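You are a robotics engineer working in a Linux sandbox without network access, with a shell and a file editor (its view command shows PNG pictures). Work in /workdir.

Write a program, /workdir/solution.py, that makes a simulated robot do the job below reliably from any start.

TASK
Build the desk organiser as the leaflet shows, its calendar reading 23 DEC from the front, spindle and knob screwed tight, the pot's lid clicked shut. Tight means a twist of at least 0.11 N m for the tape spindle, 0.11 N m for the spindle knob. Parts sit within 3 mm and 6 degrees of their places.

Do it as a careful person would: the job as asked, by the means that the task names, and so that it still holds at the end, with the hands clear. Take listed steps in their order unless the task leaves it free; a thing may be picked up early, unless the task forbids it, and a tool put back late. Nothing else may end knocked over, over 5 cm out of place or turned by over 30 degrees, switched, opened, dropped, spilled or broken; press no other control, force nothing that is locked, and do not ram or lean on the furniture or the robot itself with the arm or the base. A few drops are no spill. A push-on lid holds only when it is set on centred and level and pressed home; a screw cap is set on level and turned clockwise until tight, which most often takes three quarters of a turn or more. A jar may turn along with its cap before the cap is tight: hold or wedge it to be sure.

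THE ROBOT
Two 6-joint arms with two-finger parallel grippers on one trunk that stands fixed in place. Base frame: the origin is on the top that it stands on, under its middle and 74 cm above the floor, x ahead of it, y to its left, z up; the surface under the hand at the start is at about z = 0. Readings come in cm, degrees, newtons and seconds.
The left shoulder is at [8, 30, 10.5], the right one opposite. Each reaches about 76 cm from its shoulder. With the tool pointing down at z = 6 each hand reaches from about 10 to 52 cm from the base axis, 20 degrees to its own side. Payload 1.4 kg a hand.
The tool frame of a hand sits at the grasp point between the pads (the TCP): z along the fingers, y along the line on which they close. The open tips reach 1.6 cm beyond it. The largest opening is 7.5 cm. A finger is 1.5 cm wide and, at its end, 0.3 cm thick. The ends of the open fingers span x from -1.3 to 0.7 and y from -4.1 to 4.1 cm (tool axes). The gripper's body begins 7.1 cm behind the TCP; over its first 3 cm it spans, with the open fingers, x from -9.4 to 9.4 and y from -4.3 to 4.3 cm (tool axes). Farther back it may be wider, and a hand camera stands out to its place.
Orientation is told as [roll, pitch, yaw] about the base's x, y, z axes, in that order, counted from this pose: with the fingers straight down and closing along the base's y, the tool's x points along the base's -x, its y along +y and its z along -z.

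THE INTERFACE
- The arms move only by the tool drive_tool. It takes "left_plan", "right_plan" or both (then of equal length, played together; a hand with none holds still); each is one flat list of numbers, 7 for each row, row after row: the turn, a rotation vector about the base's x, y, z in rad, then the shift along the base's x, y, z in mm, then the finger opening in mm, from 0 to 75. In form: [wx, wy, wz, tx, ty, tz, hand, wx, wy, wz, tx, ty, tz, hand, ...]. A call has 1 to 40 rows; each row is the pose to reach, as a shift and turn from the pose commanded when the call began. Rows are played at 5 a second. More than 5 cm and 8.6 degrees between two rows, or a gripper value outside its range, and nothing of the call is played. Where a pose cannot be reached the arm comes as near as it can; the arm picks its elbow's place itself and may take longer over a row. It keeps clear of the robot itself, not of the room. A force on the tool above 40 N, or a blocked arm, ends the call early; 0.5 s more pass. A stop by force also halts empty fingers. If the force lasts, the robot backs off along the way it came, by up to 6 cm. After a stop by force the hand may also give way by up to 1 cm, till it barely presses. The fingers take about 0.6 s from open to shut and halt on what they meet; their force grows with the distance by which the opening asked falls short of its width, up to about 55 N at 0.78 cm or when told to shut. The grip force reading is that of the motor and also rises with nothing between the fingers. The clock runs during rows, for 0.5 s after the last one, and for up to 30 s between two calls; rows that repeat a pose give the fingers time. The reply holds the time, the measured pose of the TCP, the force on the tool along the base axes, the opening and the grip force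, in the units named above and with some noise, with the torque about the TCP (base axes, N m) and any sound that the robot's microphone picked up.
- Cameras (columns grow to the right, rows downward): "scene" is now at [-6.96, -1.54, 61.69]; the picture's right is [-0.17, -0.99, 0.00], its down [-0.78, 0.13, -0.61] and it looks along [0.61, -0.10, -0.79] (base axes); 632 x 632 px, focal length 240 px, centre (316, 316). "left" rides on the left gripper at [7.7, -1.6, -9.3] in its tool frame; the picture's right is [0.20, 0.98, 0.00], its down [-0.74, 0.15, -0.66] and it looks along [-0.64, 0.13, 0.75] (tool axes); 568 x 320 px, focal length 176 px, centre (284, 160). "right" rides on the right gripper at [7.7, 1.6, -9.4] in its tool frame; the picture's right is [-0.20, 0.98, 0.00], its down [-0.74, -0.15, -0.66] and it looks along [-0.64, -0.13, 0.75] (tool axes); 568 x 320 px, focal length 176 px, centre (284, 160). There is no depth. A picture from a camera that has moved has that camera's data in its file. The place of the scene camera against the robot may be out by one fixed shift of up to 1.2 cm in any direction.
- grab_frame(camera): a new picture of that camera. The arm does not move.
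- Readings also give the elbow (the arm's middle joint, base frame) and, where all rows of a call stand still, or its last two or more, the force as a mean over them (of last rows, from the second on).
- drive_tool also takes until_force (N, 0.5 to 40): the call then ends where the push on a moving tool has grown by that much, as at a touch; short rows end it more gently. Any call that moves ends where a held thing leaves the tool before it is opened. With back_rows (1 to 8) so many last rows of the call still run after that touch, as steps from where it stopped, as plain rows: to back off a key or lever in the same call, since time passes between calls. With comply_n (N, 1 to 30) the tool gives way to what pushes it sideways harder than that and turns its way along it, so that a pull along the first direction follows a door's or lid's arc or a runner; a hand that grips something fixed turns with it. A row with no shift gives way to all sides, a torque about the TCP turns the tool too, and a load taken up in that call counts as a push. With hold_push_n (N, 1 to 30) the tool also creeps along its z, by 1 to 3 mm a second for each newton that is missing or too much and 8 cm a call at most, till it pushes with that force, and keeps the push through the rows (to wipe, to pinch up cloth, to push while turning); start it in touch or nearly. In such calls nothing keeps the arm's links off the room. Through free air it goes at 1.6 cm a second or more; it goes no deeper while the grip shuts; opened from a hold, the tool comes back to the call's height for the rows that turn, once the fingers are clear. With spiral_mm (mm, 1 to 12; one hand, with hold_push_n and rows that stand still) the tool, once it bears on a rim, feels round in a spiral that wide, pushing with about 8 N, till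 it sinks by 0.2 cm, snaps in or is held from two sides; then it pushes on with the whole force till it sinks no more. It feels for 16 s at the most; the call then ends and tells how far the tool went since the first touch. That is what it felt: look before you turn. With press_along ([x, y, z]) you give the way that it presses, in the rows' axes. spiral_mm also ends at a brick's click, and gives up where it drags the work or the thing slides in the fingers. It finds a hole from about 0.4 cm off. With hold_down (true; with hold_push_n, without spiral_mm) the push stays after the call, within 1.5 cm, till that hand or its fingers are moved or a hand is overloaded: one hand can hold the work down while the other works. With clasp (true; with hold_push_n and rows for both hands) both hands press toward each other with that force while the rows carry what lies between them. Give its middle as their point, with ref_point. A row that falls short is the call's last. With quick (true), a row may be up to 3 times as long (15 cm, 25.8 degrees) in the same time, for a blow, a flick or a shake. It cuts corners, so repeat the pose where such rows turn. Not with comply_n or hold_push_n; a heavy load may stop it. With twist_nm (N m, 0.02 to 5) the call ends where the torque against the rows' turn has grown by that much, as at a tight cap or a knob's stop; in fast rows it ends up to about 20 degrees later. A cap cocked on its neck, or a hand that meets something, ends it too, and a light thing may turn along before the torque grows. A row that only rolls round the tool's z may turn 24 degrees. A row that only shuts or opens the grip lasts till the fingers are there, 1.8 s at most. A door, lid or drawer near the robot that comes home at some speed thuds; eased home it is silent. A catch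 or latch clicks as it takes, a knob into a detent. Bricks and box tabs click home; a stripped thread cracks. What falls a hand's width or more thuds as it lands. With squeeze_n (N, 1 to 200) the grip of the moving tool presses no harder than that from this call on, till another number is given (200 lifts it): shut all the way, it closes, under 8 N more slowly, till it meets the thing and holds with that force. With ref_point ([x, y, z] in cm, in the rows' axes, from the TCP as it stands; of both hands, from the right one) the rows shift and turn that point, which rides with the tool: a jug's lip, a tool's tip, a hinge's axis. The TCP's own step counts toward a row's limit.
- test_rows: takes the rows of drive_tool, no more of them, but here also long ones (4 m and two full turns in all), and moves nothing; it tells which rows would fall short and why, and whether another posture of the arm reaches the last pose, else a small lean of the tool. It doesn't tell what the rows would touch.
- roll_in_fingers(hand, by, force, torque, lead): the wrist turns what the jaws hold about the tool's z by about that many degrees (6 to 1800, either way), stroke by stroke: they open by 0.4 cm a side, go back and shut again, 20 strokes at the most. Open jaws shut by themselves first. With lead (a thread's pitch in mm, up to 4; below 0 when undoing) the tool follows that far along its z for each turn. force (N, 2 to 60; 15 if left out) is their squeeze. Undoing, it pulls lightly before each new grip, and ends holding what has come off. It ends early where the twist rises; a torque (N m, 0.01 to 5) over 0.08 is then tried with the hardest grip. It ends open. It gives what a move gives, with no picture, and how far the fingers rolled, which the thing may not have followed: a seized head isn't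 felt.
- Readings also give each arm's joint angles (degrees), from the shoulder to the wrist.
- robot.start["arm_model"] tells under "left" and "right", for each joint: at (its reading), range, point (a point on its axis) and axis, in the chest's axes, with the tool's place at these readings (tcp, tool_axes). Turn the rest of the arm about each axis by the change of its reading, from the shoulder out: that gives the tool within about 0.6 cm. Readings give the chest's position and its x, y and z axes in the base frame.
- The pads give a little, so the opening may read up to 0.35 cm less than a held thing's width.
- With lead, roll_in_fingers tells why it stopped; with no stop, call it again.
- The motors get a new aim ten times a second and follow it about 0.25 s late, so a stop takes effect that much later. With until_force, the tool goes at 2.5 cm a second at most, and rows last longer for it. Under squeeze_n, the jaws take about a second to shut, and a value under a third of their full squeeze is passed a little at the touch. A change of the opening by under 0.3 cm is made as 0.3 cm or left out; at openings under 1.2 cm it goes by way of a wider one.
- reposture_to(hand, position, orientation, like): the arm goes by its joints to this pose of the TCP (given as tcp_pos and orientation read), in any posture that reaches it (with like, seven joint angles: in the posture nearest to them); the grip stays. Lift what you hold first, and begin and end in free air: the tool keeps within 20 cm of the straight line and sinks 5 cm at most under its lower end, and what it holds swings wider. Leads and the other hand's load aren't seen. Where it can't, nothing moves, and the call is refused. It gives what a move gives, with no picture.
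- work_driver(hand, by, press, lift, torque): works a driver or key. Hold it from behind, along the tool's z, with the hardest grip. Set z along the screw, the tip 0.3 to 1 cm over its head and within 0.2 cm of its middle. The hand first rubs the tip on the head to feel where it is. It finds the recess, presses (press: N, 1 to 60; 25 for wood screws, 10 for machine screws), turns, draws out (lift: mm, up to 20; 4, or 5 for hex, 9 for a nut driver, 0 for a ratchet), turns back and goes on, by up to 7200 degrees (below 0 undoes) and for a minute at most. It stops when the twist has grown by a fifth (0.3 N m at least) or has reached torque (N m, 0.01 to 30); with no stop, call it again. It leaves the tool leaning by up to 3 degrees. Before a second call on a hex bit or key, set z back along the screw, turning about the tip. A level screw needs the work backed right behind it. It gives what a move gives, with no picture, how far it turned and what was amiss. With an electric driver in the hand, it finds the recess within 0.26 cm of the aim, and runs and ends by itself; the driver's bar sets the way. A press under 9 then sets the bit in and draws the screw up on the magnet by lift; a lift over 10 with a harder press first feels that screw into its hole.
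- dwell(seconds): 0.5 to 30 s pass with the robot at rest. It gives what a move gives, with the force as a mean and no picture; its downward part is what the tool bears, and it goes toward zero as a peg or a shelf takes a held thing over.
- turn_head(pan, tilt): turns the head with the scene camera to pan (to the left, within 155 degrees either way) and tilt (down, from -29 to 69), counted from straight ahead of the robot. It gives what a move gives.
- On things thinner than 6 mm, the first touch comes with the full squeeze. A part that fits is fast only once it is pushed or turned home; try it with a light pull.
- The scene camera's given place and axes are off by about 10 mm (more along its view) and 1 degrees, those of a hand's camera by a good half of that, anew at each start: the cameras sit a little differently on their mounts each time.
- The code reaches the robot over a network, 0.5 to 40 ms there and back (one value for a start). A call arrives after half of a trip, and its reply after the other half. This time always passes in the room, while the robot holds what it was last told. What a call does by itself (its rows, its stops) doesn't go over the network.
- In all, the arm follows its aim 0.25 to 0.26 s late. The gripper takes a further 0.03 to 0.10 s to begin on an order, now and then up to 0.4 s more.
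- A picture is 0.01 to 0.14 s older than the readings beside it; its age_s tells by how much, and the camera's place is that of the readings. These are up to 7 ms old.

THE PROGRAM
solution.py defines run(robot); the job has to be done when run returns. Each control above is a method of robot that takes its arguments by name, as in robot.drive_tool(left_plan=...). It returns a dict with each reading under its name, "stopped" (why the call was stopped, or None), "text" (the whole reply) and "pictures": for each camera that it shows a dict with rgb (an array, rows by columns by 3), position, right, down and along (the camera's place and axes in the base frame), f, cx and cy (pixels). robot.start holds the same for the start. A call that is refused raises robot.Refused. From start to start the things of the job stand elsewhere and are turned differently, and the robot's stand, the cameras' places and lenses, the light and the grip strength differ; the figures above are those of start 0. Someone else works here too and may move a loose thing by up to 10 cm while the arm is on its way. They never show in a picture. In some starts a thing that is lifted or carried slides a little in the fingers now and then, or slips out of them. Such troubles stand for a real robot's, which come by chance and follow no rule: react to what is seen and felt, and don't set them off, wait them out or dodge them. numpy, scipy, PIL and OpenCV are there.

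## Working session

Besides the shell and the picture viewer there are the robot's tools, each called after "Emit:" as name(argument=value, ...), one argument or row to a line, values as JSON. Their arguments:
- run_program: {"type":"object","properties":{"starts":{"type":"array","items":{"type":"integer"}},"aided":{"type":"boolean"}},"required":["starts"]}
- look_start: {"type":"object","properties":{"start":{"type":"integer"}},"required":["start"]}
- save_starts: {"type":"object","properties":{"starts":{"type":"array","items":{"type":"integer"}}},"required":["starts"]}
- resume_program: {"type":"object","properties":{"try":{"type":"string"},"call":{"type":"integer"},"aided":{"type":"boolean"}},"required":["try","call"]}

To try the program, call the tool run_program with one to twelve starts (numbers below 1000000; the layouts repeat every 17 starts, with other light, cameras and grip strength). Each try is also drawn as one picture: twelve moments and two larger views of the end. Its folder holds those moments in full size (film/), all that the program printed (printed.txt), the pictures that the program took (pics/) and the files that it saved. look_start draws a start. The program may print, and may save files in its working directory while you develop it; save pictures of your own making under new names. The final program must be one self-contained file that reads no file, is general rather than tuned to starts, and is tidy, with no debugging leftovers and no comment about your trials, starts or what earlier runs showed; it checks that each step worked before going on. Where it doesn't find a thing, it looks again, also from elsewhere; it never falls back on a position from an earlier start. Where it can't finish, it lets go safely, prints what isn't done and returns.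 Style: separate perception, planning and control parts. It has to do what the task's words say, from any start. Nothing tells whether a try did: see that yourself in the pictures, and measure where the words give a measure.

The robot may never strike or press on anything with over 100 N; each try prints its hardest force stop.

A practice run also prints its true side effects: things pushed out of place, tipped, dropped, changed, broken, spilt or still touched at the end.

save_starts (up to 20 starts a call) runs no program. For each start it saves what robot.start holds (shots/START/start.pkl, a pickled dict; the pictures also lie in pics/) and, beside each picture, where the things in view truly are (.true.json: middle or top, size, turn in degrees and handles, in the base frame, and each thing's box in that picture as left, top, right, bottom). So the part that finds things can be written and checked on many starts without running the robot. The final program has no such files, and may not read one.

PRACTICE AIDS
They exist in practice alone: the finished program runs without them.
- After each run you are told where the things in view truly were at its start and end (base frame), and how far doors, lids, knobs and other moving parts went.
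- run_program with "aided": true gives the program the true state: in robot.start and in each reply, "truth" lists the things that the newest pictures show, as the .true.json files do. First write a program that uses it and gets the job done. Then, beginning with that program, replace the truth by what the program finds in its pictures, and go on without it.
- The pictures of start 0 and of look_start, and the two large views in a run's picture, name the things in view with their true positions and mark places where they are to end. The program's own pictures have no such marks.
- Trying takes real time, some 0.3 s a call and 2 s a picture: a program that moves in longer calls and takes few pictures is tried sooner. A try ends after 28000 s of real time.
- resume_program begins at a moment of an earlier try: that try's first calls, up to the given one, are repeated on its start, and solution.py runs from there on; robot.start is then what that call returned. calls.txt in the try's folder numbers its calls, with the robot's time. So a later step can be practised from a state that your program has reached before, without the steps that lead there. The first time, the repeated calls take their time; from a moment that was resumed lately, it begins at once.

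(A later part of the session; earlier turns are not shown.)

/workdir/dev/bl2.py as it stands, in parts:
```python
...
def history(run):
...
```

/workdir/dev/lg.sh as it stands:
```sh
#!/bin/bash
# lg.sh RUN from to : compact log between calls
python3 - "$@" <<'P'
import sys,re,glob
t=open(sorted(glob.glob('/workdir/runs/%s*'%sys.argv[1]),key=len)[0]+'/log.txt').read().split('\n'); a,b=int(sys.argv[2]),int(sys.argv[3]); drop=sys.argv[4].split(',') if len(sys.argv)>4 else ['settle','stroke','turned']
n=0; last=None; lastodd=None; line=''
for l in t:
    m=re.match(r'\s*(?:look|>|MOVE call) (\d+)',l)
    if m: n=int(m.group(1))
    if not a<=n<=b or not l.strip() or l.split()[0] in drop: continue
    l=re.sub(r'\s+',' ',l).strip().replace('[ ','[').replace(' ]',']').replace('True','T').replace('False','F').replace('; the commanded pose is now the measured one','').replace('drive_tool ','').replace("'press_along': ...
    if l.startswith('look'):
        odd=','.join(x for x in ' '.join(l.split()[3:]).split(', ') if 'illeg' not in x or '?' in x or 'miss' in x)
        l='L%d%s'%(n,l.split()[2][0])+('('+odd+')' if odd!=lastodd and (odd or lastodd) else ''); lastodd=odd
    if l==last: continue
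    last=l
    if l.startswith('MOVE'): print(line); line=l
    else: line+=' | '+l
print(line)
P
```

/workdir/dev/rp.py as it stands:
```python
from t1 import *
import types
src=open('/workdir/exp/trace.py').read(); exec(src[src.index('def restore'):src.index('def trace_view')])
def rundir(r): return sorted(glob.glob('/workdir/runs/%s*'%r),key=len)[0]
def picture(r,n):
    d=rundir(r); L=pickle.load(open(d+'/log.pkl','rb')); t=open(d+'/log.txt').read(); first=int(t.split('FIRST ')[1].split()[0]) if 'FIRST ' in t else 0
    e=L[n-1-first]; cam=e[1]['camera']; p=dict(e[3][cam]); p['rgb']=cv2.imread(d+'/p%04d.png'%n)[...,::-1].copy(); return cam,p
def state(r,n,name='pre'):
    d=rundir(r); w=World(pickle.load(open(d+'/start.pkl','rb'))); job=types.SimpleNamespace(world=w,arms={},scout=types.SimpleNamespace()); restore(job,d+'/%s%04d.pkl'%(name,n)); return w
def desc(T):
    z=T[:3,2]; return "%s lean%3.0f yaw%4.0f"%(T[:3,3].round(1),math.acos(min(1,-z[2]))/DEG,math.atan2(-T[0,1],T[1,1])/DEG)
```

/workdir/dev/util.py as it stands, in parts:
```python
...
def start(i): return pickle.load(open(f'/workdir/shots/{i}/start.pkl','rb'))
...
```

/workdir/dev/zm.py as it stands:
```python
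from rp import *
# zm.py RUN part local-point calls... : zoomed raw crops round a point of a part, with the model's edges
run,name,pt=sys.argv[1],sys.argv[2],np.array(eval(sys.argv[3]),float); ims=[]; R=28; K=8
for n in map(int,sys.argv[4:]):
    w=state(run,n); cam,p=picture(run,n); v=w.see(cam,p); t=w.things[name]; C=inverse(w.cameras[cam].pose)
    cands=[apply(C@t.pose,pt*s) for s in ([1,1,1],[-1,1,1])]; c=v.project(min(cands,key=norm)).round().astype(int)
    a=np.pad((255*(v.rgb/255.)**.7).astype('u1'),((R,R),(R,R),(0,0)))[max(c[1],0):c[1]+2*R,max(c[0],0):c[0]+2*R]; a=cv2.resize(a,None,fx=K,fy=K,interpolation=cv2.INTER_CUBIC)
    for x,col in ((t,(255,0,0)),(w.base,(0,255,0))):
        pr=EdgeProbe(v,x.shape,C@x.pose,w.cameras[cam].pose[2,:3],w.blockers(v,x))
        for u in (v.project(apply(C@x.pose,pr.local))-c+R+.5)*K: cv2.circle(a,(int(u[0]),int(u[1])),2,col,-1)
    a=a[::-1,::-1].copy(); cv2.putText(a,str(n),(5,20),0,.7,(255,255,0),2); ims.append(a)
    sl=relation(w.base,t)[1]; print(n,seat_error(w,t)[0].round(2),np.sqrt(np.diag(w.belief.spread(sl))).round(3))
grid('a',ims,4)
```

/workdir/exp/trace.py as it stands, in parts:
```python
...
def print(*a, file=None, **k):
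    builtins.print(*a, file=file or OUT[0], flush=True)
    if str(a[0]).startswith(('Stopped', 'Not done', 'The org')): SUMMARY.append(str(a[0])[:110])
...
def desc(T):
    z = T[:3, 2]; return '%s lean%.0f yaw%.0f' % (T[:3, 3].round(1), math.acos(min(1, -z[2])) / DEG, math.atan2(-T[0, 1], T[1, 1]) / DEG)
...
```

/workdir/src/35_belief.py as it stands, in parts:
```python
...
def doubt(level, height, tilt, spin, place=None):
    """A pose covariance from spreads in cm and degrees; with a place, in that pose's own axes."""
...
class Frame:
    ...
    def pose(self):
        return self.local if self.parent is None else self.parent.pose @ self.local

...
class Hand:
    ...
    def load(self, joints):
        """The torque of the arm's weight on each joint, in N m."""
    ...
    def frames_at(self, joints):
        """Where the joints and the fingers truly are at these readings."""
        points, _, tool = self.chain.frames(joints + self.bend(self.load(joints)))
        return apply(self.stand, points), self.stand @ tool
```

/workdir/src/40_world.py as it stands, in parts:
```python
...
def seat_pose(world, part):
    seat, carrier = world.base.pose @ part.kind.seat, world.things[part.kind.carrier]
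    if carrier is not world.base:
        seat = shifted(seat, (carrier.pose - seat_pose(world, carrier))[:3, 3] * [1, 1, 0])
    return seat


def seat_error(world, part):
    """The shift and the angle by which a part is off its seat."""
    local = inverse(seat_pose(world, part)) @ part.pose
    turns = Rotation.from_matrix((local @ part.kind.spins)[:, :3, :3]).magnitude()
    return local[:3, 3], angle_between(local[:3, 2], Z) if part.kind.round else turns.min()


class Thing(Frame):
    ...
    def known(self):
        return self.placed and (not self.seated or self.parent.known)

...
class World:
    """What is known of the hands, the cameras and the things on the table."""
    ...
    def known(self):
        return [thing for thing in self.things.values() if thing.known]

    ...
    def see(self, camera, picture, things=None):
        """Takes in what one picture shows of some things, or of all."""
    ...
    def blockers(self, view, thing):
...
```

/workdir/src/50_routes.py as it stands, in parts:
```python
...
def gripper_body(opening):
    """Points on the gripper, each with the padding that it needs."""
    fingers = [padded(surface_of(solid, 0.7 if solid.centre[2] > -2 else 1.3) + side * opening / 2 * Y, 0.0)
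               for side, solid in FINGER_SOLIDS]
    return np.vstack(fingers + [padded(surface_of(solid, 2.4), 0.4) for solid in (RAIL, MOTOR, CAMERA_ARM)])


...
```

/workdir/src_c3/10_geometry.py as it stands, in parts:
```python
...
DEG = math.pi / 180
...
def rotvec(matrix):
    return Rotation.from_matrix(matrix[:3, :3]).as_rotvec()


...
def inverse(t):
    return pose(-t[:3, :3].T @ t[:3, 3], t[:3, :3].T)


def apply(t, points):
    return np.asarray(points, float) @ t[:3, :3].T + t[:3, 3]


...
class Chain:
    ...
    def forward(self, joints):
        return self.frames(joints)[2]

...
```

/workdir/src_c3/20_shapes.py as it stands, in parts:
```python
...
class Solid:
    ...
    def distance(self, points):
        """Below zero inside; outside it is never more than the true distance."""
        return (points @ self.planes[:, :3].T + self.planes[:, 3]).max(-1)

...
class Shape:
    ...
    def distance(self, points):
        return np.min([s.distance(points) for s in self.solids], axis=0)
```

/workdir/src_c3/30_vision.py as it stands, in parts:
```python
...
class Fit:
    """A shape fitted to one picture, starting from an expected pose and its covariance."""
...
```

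View /workdir/runs/014_start17/film.png

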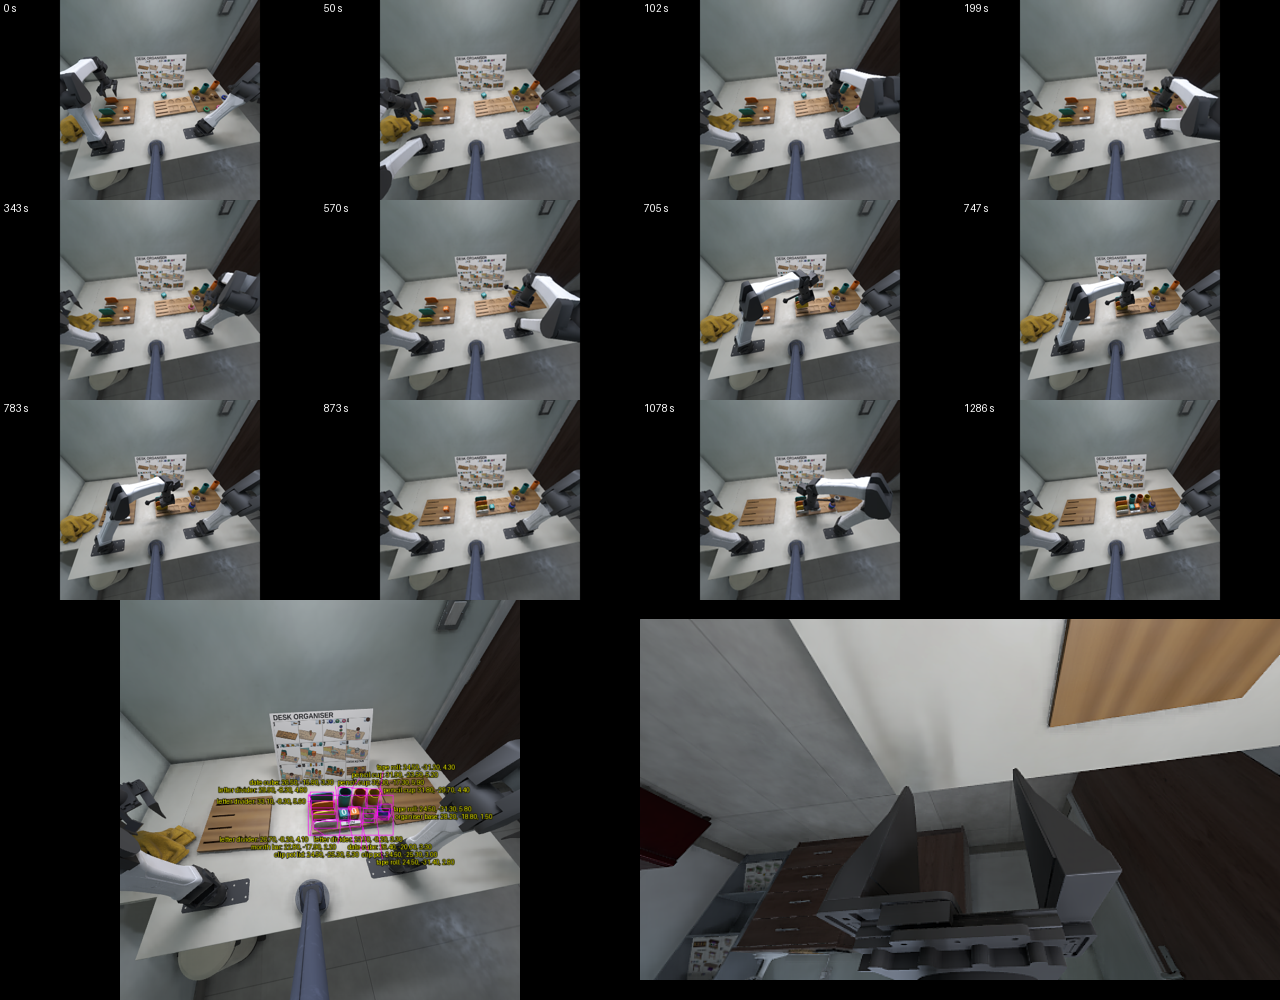

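```bash
cd /workdir; dev/lg.sh 014_start21 300 420 view,grasped,scene | cut -c1-2500 | grep -A1 "teal cube" | head -5; dev/lg.sh 014_start21 560 604 settle | cut -c1-2500 | tail -1
```

```text
MOVE call 303 cpu 43 teal cube left [44.9 14. 2.6] lean0 yaw73 -> [28. 7. 2.6] lean0 yaw-75 spot | L306l | pick teal cube seen T [-0.02 -0.02 0.] [-0.17 0.02 -0.1] | settle [-0.1 -0.01 -0.14] [0.31 0.36 0.17] | settle [-0.14 -0.03 0.02] [0.08 0.04 0.18] | gripped 3.53 3.6 | L311l | held T T [-0.05 0.08 -0.01 -0.03 0.11 -0.29] [-22.85 1.64 0.79] | L316l | released T [-22.97 1.62 -1.55] 128.33
MOVE call 316 cpu 49 teal cube right [27.3 7. 2.3] lean45 yaw15 -> [39.6 -1.6 2.4] lean45 yaw135 spot | L319r | pick teal cube seen T [0.09 0.06 -0.02] [-0.01 -0.23 0.12] | settle [-0.02 0.01 -0.15] [0.27 -0.03 -0.33] | settle [0.08 0.05 -0.14] [-0.02 -0.18 -0.13] | settle [0.04 0.03 0.1] [-0.28 -0.02 0.04] | gripped 3.53 3.6 | L325r | held T T [0.02 0.01 -0.07 -0.04 -0.4 0.04] [-13.98 13.62 0.48] | L330r | released T [-13.91 13.29 -1.1] 135.0
MOVE call 330 cpu 50 teal cube right [39.5 -1.7 2.9] lean8 yaw135 -> [26.4 -15.9 4.1] lean7 yaw-90 seat | L332r | pick teal cube seen T [0.01 0.01 -0.14] [0.05 -0.46 -0.1] | settle [0.03 -0.1 -0.29] [0.23 -0.84 0.36] | settle [-0.02 -0.08 0.02] [-0.05 -0.29 0.25] | settle [0.02 -0.03 -0.2] [-0.15 0.17 -0.15] | settle [-0.07 0.08 0.05] [-0.04 0.09 -0.24] | gripped 3.53 3.6 | L340r | held T T [-0.04 0.02 -1.5 -0.71 -1.27 -0.35] [-0.05 -0.09 1.15] | SETBACK the teal cube has slid in the fingers
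MOVE call 340 cpu 50 teal cube right [26.3 -15.8 6.6] lean7 yaw-90 -> [26.4 -15.9 5.5] lean9 yaw-89 seat | L342r | held T T [-0.01 0.01 -1.56 -0.5 -1.27 -0.13] [0.12 -0.23 2.34] | L344r | held T T [-0. 0. -1.58 -0.43 -1.24 -0.1] [0.14 -0.13 1.01] | settle [0.13 0.15 -0.06] [-0.11 0.1 0.13] | settle [0.06 -0.06 -0.04] [-0.14 -0.24 -0.03] | settle [0.08 -0.05 0.04] [-0.33 -0.15 -0.03] | probe 0.2 [-0.1 0.03 0.33] | rubbed [0.02 0.05 0.] | L351r | held T T [-0.01 0. -1.58 -0.42 -0.98 -0.19] [0.06 0.02 -0.05] | down T [0.06 0.02 -0.05] | L354r | released T [0.02 0.04 -0.] 0.24
MOVE call 354 cpu 54 orange cube left [29.1 19.7 4.2] lean0 yaw-85 -> [25. 7. 2.6] lean0 yaw-120 spot | L357l | pick orange cube seen T [0.01 -0.01 -0.] [-0.08 -0.05 -0.05] | settle [0.05 -0.15 -0.05] [0.08 0.18 -0.17] | settle [0.08 -0.09 -0.01] [-0.32 -0.41 -0.03] | gripped 3.53 3.6 | L362l | held T T [0.01 -0.11 -0.02 -0.33 -0.08 -0.07] [-26.92 -1.55 0.64] | L367l | released T [-26.95 -1.42 -1.55] 59.57
 | L560r | held T T [0.02 0.13 -0.08 -0.02 -0.07 0.] [0.03 -0.06 1.14] | probe 0.27 [-0.05 -0.06 0.44] | rubbed [-0.09 -0.05 0.44] | L567r | held T T [0.02 0.14 -0.09 -0.04 -0.11 0.] [-0.01 -0.1 0.51] | down F [-0.01 -0.1 0.49] | L570r | held T T [0.02 0.13 -0.09 -0.13 -0.07 0.] [0.05 -0.09 1.02] | probe 0.27 [0.01 0.01 0.41] | rubbed [0.11 0.01 0.04] | L575r | held T T [0.02 0.15 -0.09 -0. -0.04 0.] [0.2 -0.05 0.03] | down T [0.2 -0.05 -0.] | L578r | released T [0.01 -0.03 0.02] 0.25 | view base [28.21 -8.64 4.01] right | L580r | view base [28.28 -18.64 4.02] right | L582r | view base [28.36 -28.64 4.02] right | L584r | final spindle F [0.02 -0.01 -0.01] 0.14 | final pink roll T [0. 0.08 -0.03] 1.5 | final green roll T [0.02 0.01 0.02] 3.95 | final blue roll T [-0.06 0.02 -0.01] 0.2 | final knob T [0.01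 -0.02 0.14] 0.14 | final teal divider T [-0.07 -0.02 0.03] 0.31 | final orange divider T [-0.06 -0.04 0.03] 0.52 | final yellow divider T [-0.08 -0.06 0.02] 0.48 | final white divider T [-0.04 -0.02 0.02] 0.49 | final teal cube T [-0.05 -0.07 0.23] 8.73 | final orange cube T [0.03 0.02 -0.02] 0.61 | final month bar T [-0.04 -0.05 -0.02] 0.74 | final pot T [0.02 0.01 -0.] 0.31 | final lid T [-0.01 -0.01 -0.03] 0.28 | final teal cup T [0.03 0. 0.02] 0.09 | final orange cup T [-0.03 -0.06 -0.05] 0.24 | final yellow cup T [0.02 -0.03 0.] 0.12 | view teal cube [26.39 -15.8 3.5] right | L586r | view teal cube [26.48 -15.77 3.41] right | L588r | view teal cube [26.45 -15.81 3.47] right | L590r | SETBACK there is no way to take the teal cube to its place | view teal cube [26.45 -15.81 3.47] right | L592r | view teal cube [26.5 -15.77 3.39] right | L594r | view teal cube [26.47 -15.81 3.45] right | L596r | SETBACK there is no way to take the teal cube to its place | view teal cube [26.46 -15.81 3.46] right | L598r | view teal cube [26.49 -15.76 3.4] right | L600r | view teal cube [26.45 -15.8 3.46] right | L602r | SETBACK there is no way to take the teal cube to its place | view teal cube [26.45 -15.81 3.46] right | L604r | view teal cube [26.49 -15.75 3.39] right
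```

```bash
cd /workdir/dev; cat > hist.py <<'P'
from rp import *
# hist.py RUN part from to : loose single-picture fits of a part against its seat
run,name,a,b=sys.argv[1],sys.argv[2],int(sys.argv[3]),int(sys.argv[4])
for f in sorted(glob.glob(rundir(run)+'/pre*.pkl')):
    n=int(f[-8:-4])
    if not a<=n<=b: continue
    w=state(run,n); cam,p=picture(run,n)
    if cam=='scene': continue
    v=w.see(cam,p); t=w.things[name]
    if not t.known: continue
    C=inverse(w.cameras[cam].pose); cov=doubt(.25,.25,5,0 if t.kind.round else 3)
    F=Fit(v,t.shape,C@t.pose,cov,w.cameras[cam].pose[2,:3],w.blockers(v,t))
    if F.length<50: continue
    loc=inverse(seat_pose(w,t))@inverse(C)@F.place; sp=t.kind.spins; rv=min((rotvec(loc@s) for s in sp),key=norm)
    print(n,cam[0],'seen',int(t.seen==w.looks),'est',seat_error(w,t)[0].round(2),round(seat_error(w,t)[1]/DEG,1),'fit',loc[:3,3].round(2),(rv/DEG).round(1),'q %.2f len %d'%(F.quality,F.length))
P
OMP_NUM_THREADS=1 python3 hist.py 014_start21 "teal cube" 340 500;  ./lg.sh 014_start21 367 470 settle,view,grasped,scene | cut -c1-1500
```

```text
340 r seen 1 est [-0.05 -0.09  1.15] 2.1 fit [ 0.01 -0.12  1.03] [-0.6 -1.7 -0.3] q 0.97 len 171
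342 r seen 1 est [ 0.12 -0.23  2.34] 0.8 fit [ 0.16 -0.25  2.27] [ 0.1 -0.8  0.5] q 1.00 len 176
344 r seen 1 est [ 0.14 -0.13  1.01] 0.2 fit [ 0.16 -0.13  0.97] [ 0.1 -0.1  0.2] q 0.99 len 171
351 r seen 1 est [ 0.06  0.02 -0.05] 0.2 fit [ 0.05  0.03 -0.05] [ 0.2  0.2 -0. ] q 0.98 len 108
354 r seen 1 est [ 0.02  0.04 -0.  ] 0.2 fit [ 0.    0.07 -0.01] [-0.1  1.5 -0.3] q 0.98 len 147
370 r seen 1 est [0.02 0.04 0.01] 0.2 fit [0.03 0.15 0.03] [1.5 0.3 2.4] q 0.71 len 82
378 r seen 1 est [ 0.02  0.05 -0.  ] 0.2 fit [ 0.05  0.01 -0.15] [ 0.2  0.9 -0.1] q 1.00 len 152
380 r seen 1 est [ 0.03  0.05 -0.02] 0.4 fit [ 0.05  0.03 -0.15] [1.6 1.1 0.2] q 0.99 len 188
385 r seen 1 est [ 0.01  0.05 -0.02] 0.4 fit [ 0.    0.   -0.16] [-0.2  0.5 -0.4] q 0.92 len 190
388 r seen 1 est [ 0.    0.05 -0.03] 0.4 fit [ 0.08  0.02 -0.21] [ 1.7 -2.6  1.2] q 0.92 len 110
392 r seen 1 est [-0.01  0.05 -0.03] 0.5 fit [-0.   -0.04 -0.16] [-1.7  0.3 -0.6] q 0.95 len 161
395 r seen 1 est [-0.01  0.05 -0.04] 0.5 fit [-0.01 -0.02 -0.14] [-1.5  0.3 -0.4] q 0.99 len 157
399 r seen 1 est [-0.02  0.05 -0.04] 0.6 fit [-0.04  0.02 -0.07] [1.4 1.2 0.5] q 1.00 len 165
402 r seen 1 est [-0.02  0.05 -0.04] 0.6 fit [-0.02 -0.05 -0.19] [-1.5  0.6 -0.4] q 0.99 len 149
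411 l seen 1 est [-0.02  0.05 -0.04] 0.6 fit [ 0.05  0.1  -0.11] [-0.4  0.1 -0.5] q 0.97 len 240
413 l seen 1 est [-0.02  0.05 -0.03] 0.6 fit [ 0.06  0.12 -0.1 ] [-0.2 -0.2 -0.7] q 0.98 len 227
418 l seen 1 est [-0.02  0.05 -0.03] 0.6 fit [ 0.07  0.11 -0.08] [-0.1 -0.2 -0.2] q 0.94 len 212
424 l seen 1 est [-0.02  0.05 -0.03] 0.6 fit [ 0.05  0.1  -0.1 ] [-0.5  0.2 -0.3] q 0.98 len 247
434 r seen 0 est [-0.02  0.05 -0.03] 0.6 fit [-0.14 -0.    0.16] [-7.1 -0.9 -1.1] q 1.00 len 69
436 r seen 1 est [-0.02  0.05 -0.03] 0.6 fit [-0.14 -0.02  0.15] [-6.4 -1.  -1. ] q 1.00 len 64
438 r seen 0 est [-0.02  0.05 -0.03] 0.6 fit [-0.15 -0.03  0.19] [-6.8 -0.7 -1.3] q 0.96 len 63
441 r seen 0 est [-0.02  0.05 -0.03] 0.6 fit [-0.14  0.    0.15] [-6.6 -0.9 -0.8] q 1.00 len 64
449 r seen 1 est [-0.18  0.06  0.09] 9.0 fit [-0.18  0.06  0.09] [-9.2 -0.2 -0.7] q 1.00 len 157
451 r seen 1 est [-0.19  0.07  0.09] 9.1 fit [-0.2   0.07  0.09] [-9.1 -0.3 -0.6] q 1.00 len 169
456 r seen 1 est [-0.18  0.06  0.11] 9.1 fit [-0.2   0.07  0.11] [-9.  -0.2 -0.6] q 1.00 len 178
462 r seen 1 est [-0.18  0.06  0.11] 9.1 fit [-0.17  0.07  0.11] [-9.2 -0.4 -0.4] q 0.98 len 162
469 r seen 1 est [-0.05 -0.04  0.23] 9.2 fit [-0.1  -0.16  0.26] [-6.7  1.8  0.3] q 0.89 len 140
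471 r seen 1 est [-0.04 -0.04  0.23] 9.3 fit [ 0.04 -0.17  0.12] [-7.  -0.   0.4] q 0.94 len 149
474 r seen 1 est [-0.04 -0.05  0.24] 9.2 fit [ 0.02 -0.1   0.12] [-7.9  0.3 -0.2] q 0.97 len 157
476 r seen 1 est [-0.04 -0.05  0.24] 9.1 fit [-0.03 -0.07  0.12] [-7.4  1.2 -0.2] q 0.99 len 157
478 r seen 1 est [-0.04 -0.05  0.24] 9.1 fit [-0.08 -0.02  0.25] [-7.5 -0.1 -1.1] q 0.86 len 89
486 r seen 1 est [-0.04 -0.05  0.24] 9.0 fit [-0.06 -0.11  0.24] [-8.5 -0.4 -0. ] q 1.00 len 63
488 r seen 1 est [-0.04 -0.06  0.23] 8.9 fit [-0.05 -0.1   0.24] [-8.5 -0.4 -0.1] q 1.00 len 63
495 r seen 1 est [-0.05 -0.06  0.23] 8.9 fit [-0.05 -0.1   0.23] [-8.5 -0.5 -0.1] q 1.00 len 63
498 r seen 1 est [-0.05 -0.06  0.23] 8.8 fit [-0.05 -0.1   0.23] [-8.5 -0.6 -0. ] q 1.00 len 60
 | L367l | released T [-26.95 -1.42 -1.55] 59.57
MOVE call 367 cpu 55 orange cube right [25. 7. 2.5] lean8 yaw-30 -> [26.5 -20. 4.1] lean7 yaw-90 seat | L370r | pick orange cube seen T [-0.01 0.04 0.02] [0.05 -0.46 0.08] | gripped 3.53 3.6 | L378r | held T T [0.12 -0.01 -0.02 -0.05 -0.76 -0.08] [-0.06 -0.01 2.65] | L380r | held T T [0.12 -0.01 -0.04 -0.04 -0.37 -0.03] [-0.03 -0.15 1.17] | probe 0.2 [-0.05 0.01 0.35] | rubbed [-0.34 -0.02 0.29] | L385r | held T T [0.12 -0.01 -0.05 -0.05 -0.19 -0.01] [-0.3 -0.04 0.34] | down F [-0.3 -0.04 0.3] | L388r | held T T [0.12 -0.01 -0.05 0.04 -0.1 0.04] [0.01 0.01 1.09] | probe 0.2 [-0.02 0.05 0.28] | rubbed [-0.26 0.09 0.26] | L392r | held T T [0.11 -0.01 -0.05 0.03 0.01 0.04] [-0.3 0.05 0.36] | down F [-0.3 0.05 0.32] | L395r | held T T [0.1 0. -0.04 0.11 0.17 0.03] [0.04 0.04 1.04] | probe 0.2 [0.01 -0.03 0.2] | rubbed [0.05 -0.01 0.04] | L399r | held T T [0.09 0. -0.03 0.09 0.25 -0.01] [0.05 -0.02 0.07] | down T [0.05 -0.02 0.07] | L402r | released T [0.01 -0.01 -0.01] 0.33
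MOVE call 402 cpu 58 month bar left [21.6 19.5 4.7] lean15 yaw-86 -> [22.9 -17.5 3.8] lean15 yaw-90 seat | L405l | pick month bar seen T [0. -0.01 0.] [0.11 0.04 0.04] | gripped 1.49 1.6 | L411l | held T T [0.17 0. 0.03 0.16 -0.93 -0.1] [0.11 0. 2.97] | L413l | held T T [0.21 0.01 0.01 0.27 -1.2 -0.11] [-0.11 -0.11 0.98] | probe 0.27 [0.19 0.03 0.23] | L418l | held T T [0.19 0.01 -0.03 0.24 -0.63 -0.] [0.02 -0.04 0.21] | down T [0.02 -0.04 0.21] | L424l | released T [-0. -0.04 -0.02] 0.15
MOVE call 424 cpu 60 pot right [30.8 -39.6 3.5] lean0 yaw-90 -> [24.7 -25.3 4.2] lean0 yaw70 seat | L428r | pick pot seen T [-0.01 0. 0.] [-0.01 0.01 0.] | gripped 4.32 4.4 | L434r | held T T [-0.02 -0.04 0.04 -0.42 0.41 0.] [-0.23 -0.17 2.82] | L436r | held T T [-0.02 -0.07 0.01 -0.42 0.61 -0.] [-0.05 -0.02 0.97] | probe 0.27 [0.03 0.12 0.03] | L438r | held T T [-0.02 -0.06 0. -0.11 0.76 -0.] [-0.04 0.1 0.04] | down T [-0.04 0.1 0.02] | L441r | released T [0.04 0.02 -0.04] 0.08
MOVE call 441 cpu 62 lid right [30.8 -45.8 3.7] lean0 yaw-70 -> [24.8 -25.3 6.9] lean0 yaw30 seat | L443r | pick lid seen T [-0. 0. 0.] [0. 0.01 0.] | gripped 1.49 1.6 | L449r | held T T [0. -0.03 0. -0.05 0.11 -0.] [0.01 -0.01 2.68] | L451r | held T T [0.01 -0.03 0. -0. 0.1 -0.] [-0.17 0.08 1.16] | probe 0.2 [-0.05 0.09 0.03] | L456r | held T T [0. -0.02 0.01 0.08 0.12 -0.] [-0.06 0.07 0.05] | down T [-0.06 0.07 0.05] | > 458 {'until_force': 32} t 1028.9 F [-1.7, 0.6, 19.6] grip 1.44 57.6 ['heard: snap'] | L462r | released T [-0.03 -0.01 -0.] 0.06
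MOVE call 462 cpu 64 teal cup right [21.5 -55.7 8.2] lean0 yaw-70 -> [32.1 -17.1 8.8] lean0 yaw-70 seat | L464r | pick teal cup seen T [-0. -0. -0.] [-0. 0. 0.] | gripped 4.73 4.8 | L469r | held T T [0.01 -0.04 -0.02 -0.08 0.03 0.] [0.03 0.09 2.6]
```

```bash
cd /workdir/dev; cat > cl.py <<'P'
from bl2 import *
# cl.py RUN snapcall side from to : gaps of the gripper to each thing along the played rows
run,snap,side,a,b=sys.argv[1],int(sys.argv[2]),sys.argv[3],int(sys.argv[4]),int(sys.argv[5])
w=state(run,snap); cam,p=picture(run,snap); w.see(cam,p); L=pickle.load(open(rundir(run)+'/log.pkl','rb')); h=w.hands[side]; op=h.opening
for n,rows,q in history(run)[side]:
    if a<=n<=b:
        new=L[n-1][1][side+'_plan'][6]/10; print('call',n,'rows',len(rows),'open',op,'->',new,L[n-1][2]['stopped'],'end',desc(h.frames_at(q)[1]))
        rows=rows-(rows[-1]-q)
        for i,j in enumerate(rows[:int(sys.argv[6]) if len(sys.argv)>6 else 10]):
            T=h.frames_at(j)[1]; pts=apply(T,gripper_body(max(new,L[n-1][2][side+'_opening']))[:,:3]); g={t.name:t.shape.distance(apply(inverse(t.pose),pts)).min() for t in w.known() if t.parent is not h}
            print('   ',desc(T),{k:round(float(v),2) for k,v in g.items() if v<.9})
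        op=L[n-1][2][side+'_opening']
P
OMP_NUM_THREADS=1 python3 cl.py 014_start21 424 left 419 427 6
```

```text
call 419 rows 3 open 1.99 -> 0.0 None end [ 22.8 -17.6   4. ] lean 15 yaw -89
    [ 22.8 -17.6   3.9] lean 14 yaw -89 {'base': 0.12, 'teal cube': 0.41, 'orange cube': 0.34, 'month bar': -0.12}
    [ 22.8 -17.6   3.9] lean 15 yaw -89 {'base': 0.17, 'teal cube': 0.39, 'orange cube': 0.32, 'month bar': -0.1}
    [ 22.8 -17.6   4. ] lean 15 yaw -89 {'base': 0.22, 'teal cube': 0.37, 'orange cube': 0.3, 'month bar': -0.08}
call 420 rows 3 open 1.49 -> 0.0 None end [ 22.9 -17.6   4.2] lean 15 yaw -89
    [ 22.8 -17.5   4.2] lean 15 yaw -89 {'base': 0.44, 'teal cube': 0.34, 'orange cube': 0.36, 'month bar': -0.06}
    [ 22.8 -17.6   4.2] lean 15 yaw -89 {'base': 0.45, 'teal cube': 0.33, 'orange cube': 0.35, 'month bar': -0.08}
    [ 22.9 -17.6   4.2] lean 15 yaw -89 {'base': 0.47, 'teal cube': 0.32, 'orange cube': 0.33, 'month bar': -0.09}
call 421 rows 3 open 1.49 -> 0.0 None end [ 22.9 -17.6   4.4] lean 15 yaw -89
    [ 22.9 -17.6   4.3] lean 15 yaw -89 {'base': 0.51, 'teal cube': 0.31, 'orange cube': 0.33, 'month bar': -0.09}
    [ 22.9 -17.6   4.3] lean 15 yaw -89 {'base': 0.59, 'teal cube': 0.3, 'orange cube': 0.31, 'month bar': -0.11}
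    [ 22.9 -17.6   4.4] lean 15 yaw -89 {'base': 0.67, 'teal cube': 0.34, 'orange cube': 0.3, 'month bar': -0.12}
call 422 rows 3 open 1.49 -> 0.0 None end [ 22.9 -17.6   4.5] lean 15 yaw -89
    [ 22.9 -17.6   4.4] lean 15 yaw -89 {'base': 0.6, 'teal cube': 0.31, 'orange cube': 0.32, 'month bar': -0.1}
    [ 22.9 -17.6   4.4] lean 15 yaw -89 {'base': 0.67, 'teal cube': 0.35, 'orange cube': 0.32, 'month bar': -0.1}
    [ 22.9 -17.6   4.5] lean 15 yaw -89 {'base': 0.74, 'teal cube': 0.35, 'orange cube': 0.32, 'month bar': -0.11}
call 423 rows 7 open 1.49 -> 2.0 None end [ 22.8 -17.7   6.7] lean 15 yaw -89
    [ 22.8 -17.8   4.8] lean 15 yaw -89 {'teal cube': 0.3, 'orange cube': 0.26, 'month bar': 0.18}
    [ 22.8 -17.7   5.1] lean 15 yaw -89 {'teal cube': 0.31, 'orange cube': 0.32, 'month bar': 0.39}
    [ 22.8 -17.7   5.5] lean 15 yaw -89 {'teal cube': 0.45, 'orange cube': 0.37, 'month bar': 0.85}
    [ 22.8 -17.7   6.1] lean 15 yaw -89 {'teal cube': 0.46, 'orange cube': 0.43}
    [ 22.8 -17.7   6.5] lean 15 yaw -89 {'teal cube': 0.56, 'orange cube': 0.48}
    [ 22.8 -17.7   6.7] lean 15 yaw -89 {'teal cube': 0.56, 'orange cube': 0.51}
call 425 rows 5 open 1.99 -> 2.0 None end [ 22.3 -16.4   5.8] lean 11 yaw -89
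    [ 22.8 -17.5   6.9] lean 15 yaw -89 {'teal cube': 0.66, 'orange cube': 0.6}
    [ 22.6 -17.2   6.7] lean 14 yaw -89 {'teal cube': 0.72, 'orange cube': 0.65}
    [ 22.5 -16.7   6.2] lean 12 yaw -89 {'teal cube': 0.81, 'orange cube': 0.78}
    [ 22.3 -16.4   5.8] lean 11 yaw -89 {'teal cube': 0.86, 'orange cube': 0.79}
    [ 22.3 -16.4   5.8] lean 11 yaw -89 {'teal cube': 0.86, 'orange cube': 0.79}
call 426 rows 32 open 1.99 -> 7.5 None end [26.  44.2 16.8] lean  8 yaw  35
    [ 22.3 -16.    6.2] lean 11 yaw -90 {'teal cube': -0.64, 'orange cube': 0.74}
    [ 22.5 -15.6   6.9] lean 11 yaw -90 {'teal cube': -0.04}
    [ 22.7 -14.9   8. ] lean 11 yaw -90 {}
    [ 23.  -14.1   9.4] lean 11 yaw -90 {}
    [ 23.9 -13.7  10.7] lean 13 yaw -88 {}
    [ 25.1 -13.2  12.9] lean 15 yaw -86 {}
```

```bash
cd /workdir/dev; cat > jq.py <<'P'
from bl2 import *
run,side,a,b=sys.argv[1],sys.argv[2],int(sys.argv[3]),int(sys.argv[4]); L=pickle.load(open(rundir(run)+'/log.pkl','rb')); ch=World(pickle.load(open(rundir(run)+'/start.pkl','rb'))).hands[side].chain
for n,rows,q in history(run)[side]:
    if a<=n<=b: print(n,len(rows),'q',(q/DEG).round(1),'cmd-q',((rows[-1]-q)/DEG).round(2),'xyz',(ch.forward(rows[-1])-ch.forward(q))[:3,3].round(2),'z %.2f'%ch.forward(q)[2,3],'F',L[n-1][2][side+'_wrist_force'])
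P
OMP_NUM_THREADS=1 python3 jq.py 014_start21 left 409 426; OMP_NUM_THREADS=1 python3 jq.py 014_start18 right 392 410
```

```text
409 6 q [-28.4 -17.1 131.4  61.   15.5  57.2] cmd-q [-0.04 -0.33 -0.44  0.34 -0.04  0.19] xyz [ 0.1  -0.05  0.28] z 6.59 F [-0.8, -0.7, -0.8]
410 31 q [-67.8  54.9  36.5  76.5   8.4  22.1] cmd-q [-0.23  0.47 -0.1   0.1  -0.22 -0.09] xyz [-0.14 -0.01 -0.34] z 6.68 F [0.6, -0.1, 1.0]
412 5 q [-67.7  55.6  39.5  74.4   8.3  22. ] cmd-q [-0.25 -0.05  0.44 -0.31 -0.15  0.05] xyz [-0.16 -0.04 -0.15] z 4.79 F [-1.7, 3.9, -1.4]
414 3 q [-67.5  55.9  39.   74.8   8.1  22.2] cmd-q [ 0.15  0.1   0.25 -0.16  0.22  0.22] xyz [ 0.07  0.05 -0.19] z 4.72 F [-2.2, 3.7, 0.0]
415 2 q [-67.5  55.7  39.9  74.    8.2  21.9] cmd-q [ 0.14 -0.18 -0.25  0.31  0.34  0.05] xyz [0.02 0.03 0.26] z 4.51 F [3.9, -8.8, 2.8]
416 3 q [-67.6  55.8  38.9  74.9   8.5  22.3] cmd-q [ 0.2  -0.38  0.15 -0.01  0.18  0.16] xyz [0.12 0.06 0.25] z 4.83 F [-5.3, 11.7, -3.1]
417 12 q [-67.8  54.9  42.4  71.6   8.4  21.9] cmd-q [-0.13 -0.25  0.6   0.01 -0.15  0.07] xyz [-0.14  0.16 -0.07] z 4.08 F [1.5, -4.1, 2.4]
419 3 q [-67.7  54.4  43.2  71.    8.5  21.9] cmd-q [-0.03 -0.47  0.8  -0.12  0.02  0.08] xyz [-0.1   0.18  0.03] z 4.13 F [5.6, -12.2, 3.2]
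420 3 q [-67.7  54.6  42.3  71.6   8.5  21.9] cmd-q [-0.05 -0.28  0.89 -0.46  0.13  0.09] xyz [-0.11  0.07 -0.16] z 4.37 F [-1.5, 3.2, -0.6]
421 3 q [-67.7  54.8  41.4  72.2   8.4  21.9] cmd-q [-0.08 -0.34  0.9  -0.54  0.09  0.17] xyz [-0.1   0.03 -0.12] z 4.57 F [-1.3, 4.8, -1.0]
422 3 q [-67.7  54.9  41.1  72.5   8.5  22. ] cmd-q [-0.06 -0.18  0.31 -0.13  0.06  0.01] xyz [-0.08  0.01  0.01] z 4.64 F [-1.2, 0.5, -0.1]
423 7 q [-67.7  57.2  31.6  79.6   8.7  22. ] cmd-q [-0.04 -0.1   0.85 -0.42 -0.2   0.04] xyz [-0.    0.09 -0.29] z 6.90 F [-1.8, 3.6, -0.8]
425 5 q [-67.7  58.4  31.3  83.    8.7  22. ] cmd-q [-0.08 -0.33  1.13 -0.48 -0.14 -0.02] xyz [-0.08  0.11 -0.21] z 6.07 F [-2.0, 1.8, -0.3]
426 32 q [34.3  1.3 93.3 80.5  1.4  0.2] cmd-q [ 0.24 -0.25  0.23  0.08  0.02  0.13] xyz [-0.18  0.01  0.01] z 16.58 F [1.7, 1.2, 1.3]
392 5 q [ 12.8 -12.4 131.1  63.1  -7.9 105.2] cmd-q [ 0.23 -0.63  0.01 -0.04  0.18  0.1 ] xyz [0.03 0.04 0.19] z 6.47 F [-1.4, -0.2, -1.1]
393 2 q [ 12.9 -12.2 130.7  63.6  -7.5 105.3] cmd-q [ 0.11 -0.36  0.39 -0.34 -0.14  0.39] xyz [-0.04  0.06 -0.03] z 6.52 F [-1.6, -0.4, -1.0]
395 5 q [ 12.3 -11.1 133.6  59.6  -8.  105.2] cmd-q [-0.01 -0.62  0.79 -0.68 -0.43 -0.04] xyz [-0.12  0.09 -0.08] z 4.95 F [-0.1, -0.1, 0.2]
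397 2 q [ 12.7 -11.5 134.2  58.9  -8.2 105.6] cmd-q [ 0.2  -0.6   0.66 -0.51 -0.29  0.19] xyz [-0.13  0.12 -0.05] z 4.87 F [1.7, -0.8, 0.6]
398 2 q [ 12.7 -11.3 134.2  59.   -8.1 105.2] cmd-q [ 0.25 -0.3   0.33 -0.22  0.08  0.08] xyz [-0.1   0.05 -0.05] z 4.83 F [-0.7, 0.6, 0.5]
399 9 q [ 12.8 -10.8 134.8  58.   -7.6 105.6] cmd-q [ 0.13  0.18  1.93 -2.29 -0.34  0.18] xyz [-0.21  0.09 -0.81] z 4.36 F [0.4, 0.2, 8.3]
400 32 q [ 12.7 -10.8 134.7  58.   -7.7 105.7] cmd-q [-0.28  0.03  1.45 -1.99 -0.69 -0.46] xyz [-0.03  0.09 -0.52] z 4.39 F [-2.2, 2.3, 7.2]
401 6 q [ 12.6 -10.9 134.8  57.9  -7.9 105.7] cmd-q [-0.21  0.26  1.91 -2.14 -0.52 -0.39] xyz [-0.25  0.02 -0.81] z 4.41 F [0.7, 2.1, 9.4]
403 2 q [ 12.3 -11.  134.3  59.   -7.9 105.4] cmd-q [ 0.15 -0.87  0.13 -0.41 -0.37  0.01] xyz [0.13 0.19 0.28] z 4.63 F [-1.2, 1.0, -0.8]
404 2 q [ 12.6 -11.1 133.6  59.5  -7.6 105.6] cmd-q [ 0.35 -0.98  0.42 -0.32 -0.19  0.27] xyz [-0.06  0.17  0.17] z 4.95 F [3.2, 1.1, -0.7]
406 2 q [ 13.  -11.4 133.9  59.   -7.7 105.6] cmd-q [-0.04 -0.68  0.64 -0.41 -0.52 -0.23] xyz [-0.15  0.1   0.02] z 4.92 F [1.4, -0.7, -0.1]
407 2 q [ 12.3 -11.  134.   59.4  -8.  104.9] cmd-q [ 0.25 -0.59  0.57 -0.43 -0.34  0.35] xyz [-0.12  0.16 -0.  ] z 4.78 F [1.9, 1.5, 1.0]
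408 2 q [ 12.7 -11.1 134.   59.   -7.8 105.4] cmd-q [ 0.38 -0.98  0.56 -0.35 -0.12  0.37] xyz [-0.12  0.14  0.1 ] z 4.79 F [1.8, -0.4, -0.1]
409 8 q [ 12.9 -10.7 134.6  57.8  -7.7 105.7] cmd-q [ 0.18 -0.03  1.83 -1.97 -0.67  0.13] xyz [-0.29  0.19 -0.66] z 4.39 F [0.3, -1.7, 8.1]
410 32 q [ 12.9 -11.1 134.9  57.5  -7.4 105.7] cmd-q [-0.34  0.29  0.98 -1.36 -0.91 -0.41] xyz [-0.05  0.13 -0.39] z 4.38 F [-2.2, 1.8, 5.2]
```

```bash
cd /workdir/dev; grep -h "probe\|rubbed\|  down" ../runs/014_start18/log.txt | tail -132 | head -66 | sed 's/probe 0.2/p/; s/rubbed/r/; s/down False/d/' | tr -d '\n' | tr -s ' '; OMP_NUM_THREADS=1 python3 zm.py 014_start18 "orange cube" "(0,-1.8,-1.5)" $(ls ../runs/014_start18/pre*.pkl | sed 's/.*pre0*//; s/.pkl//' | awk '$1>=395 && $1<=432' | head -8 | tr '\n' ' ')
```

```text
 p [-0.02 0.08 0.56] r [0.02 0.08 0.51] d [0.04 0.09 0.53] p [-0. 0.03 0.49] r [0.01 0.03 0.51] d [0.01 0.01 0.53] p [-0.01 0.12 0.57] r [0.04 0.15 0.49] d [0.04 0.15 0.52] p [-0.11 0.22 0.36] r [-0.3 0.04 0.32] d [-0.33 0.02 0.34] p [0.08 0.06 0.49] r [-0.01 0.09 0.55] d [0.01 0.06 0.59] p [-0.01 0.18 0.52] r [-0.03 0.2 0.5 ] d [-0.02 0.19 0.54] p [0.03 0.12 0.54] r [0.03 0.11 0.55] d [0.05 0.12 0.57] p [0.05 0.18 0.49] r [-0.19 -0.01 0.32] d [-0.18 -0.03 0.36] p [-0.17 0.05 0.32] r [-0.22 0.07 0.29] d [-0.29 0.06 0.34] p [-0.03 0.09 0.51] r [0. 0.12 0.49] d [-0.03 0.1 0.54] p [-0.02 0.05 0.5 ] r [-0.06 -0.13 0.34] d [-0.07 -0.15 0.37] p [0.11 0.09 0.42] r [0.1 0.12 0.51] d [0.09 0.1 0.54] p [0.01 0.07 0.48] r [0. 0.09 0.53] d [0.01 0.07 0.56] p [-0.13 -0. 0.34] r [-0.3 -0.07 0.28] d [-0.34 -0.09 0.32] p [-0.08 0.01 0.32] r [-0.3 -0.04 0.28] d [-0.33 -0.09 0.33] p [0.01 0.09 0.59] r [0.05 0.12 0.49] d [0.03 0.09 0.52] p [-0.02 0.05 0.5 ] r [0.02 0.09 0.52] d [0.01 0.09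 0.53] p [-0. 0.1 0.52] r [-0.28 -0.03 0.3 ] d [-0.35 -0.05 0.33] p [-0.12 0.15 0.35] r [-0.26 0.05 0.29] d [-0.32 0.03 0.35] p [-0.06 0.06 0.51] r [-0.01 0.17 0.52] d [-0.02 0.15 0.54] p [-0.11 0.12 0.37] r [-0.32 0.07 0.32] d [-0.36 0.04 0.35] p [-0.02 0.03 0.54] r [0.04 0.13 0.48] d [0.02 0.1 0.51]396 [0.1  0.11 1.09] [0.04  0.024 0.048 0.01  0.011 0.01 ]
402 [0.01 0.06 0.59] [0.042 0.025 0.047 0.01  0.012 0.01 ]
405 [0.05 0.17 1.09] [0.047 0.025 0.056 0.011 0.013 0.01 ]
412 [-0.02  0.19  0.57] [0.045 0.025 0.05  0.01  0.012 0.01 ]
415 [-0.09  0.07  1.1 ] [0.049 0.026 0.057 0.011 0.013 0.01 ]
421 [0.05 0.12 0.58] [0.045 0.026 0.051 0.011 0.012 0.01 ]
424 [-0.02  0.06  0.94] [0.049 0.027 0.057 0.011 0.013 0.01 ]
428 [-0.18 -0.03  0.39] [0.046 0.028 0.051 0.011 0.012 0.01 ]
```

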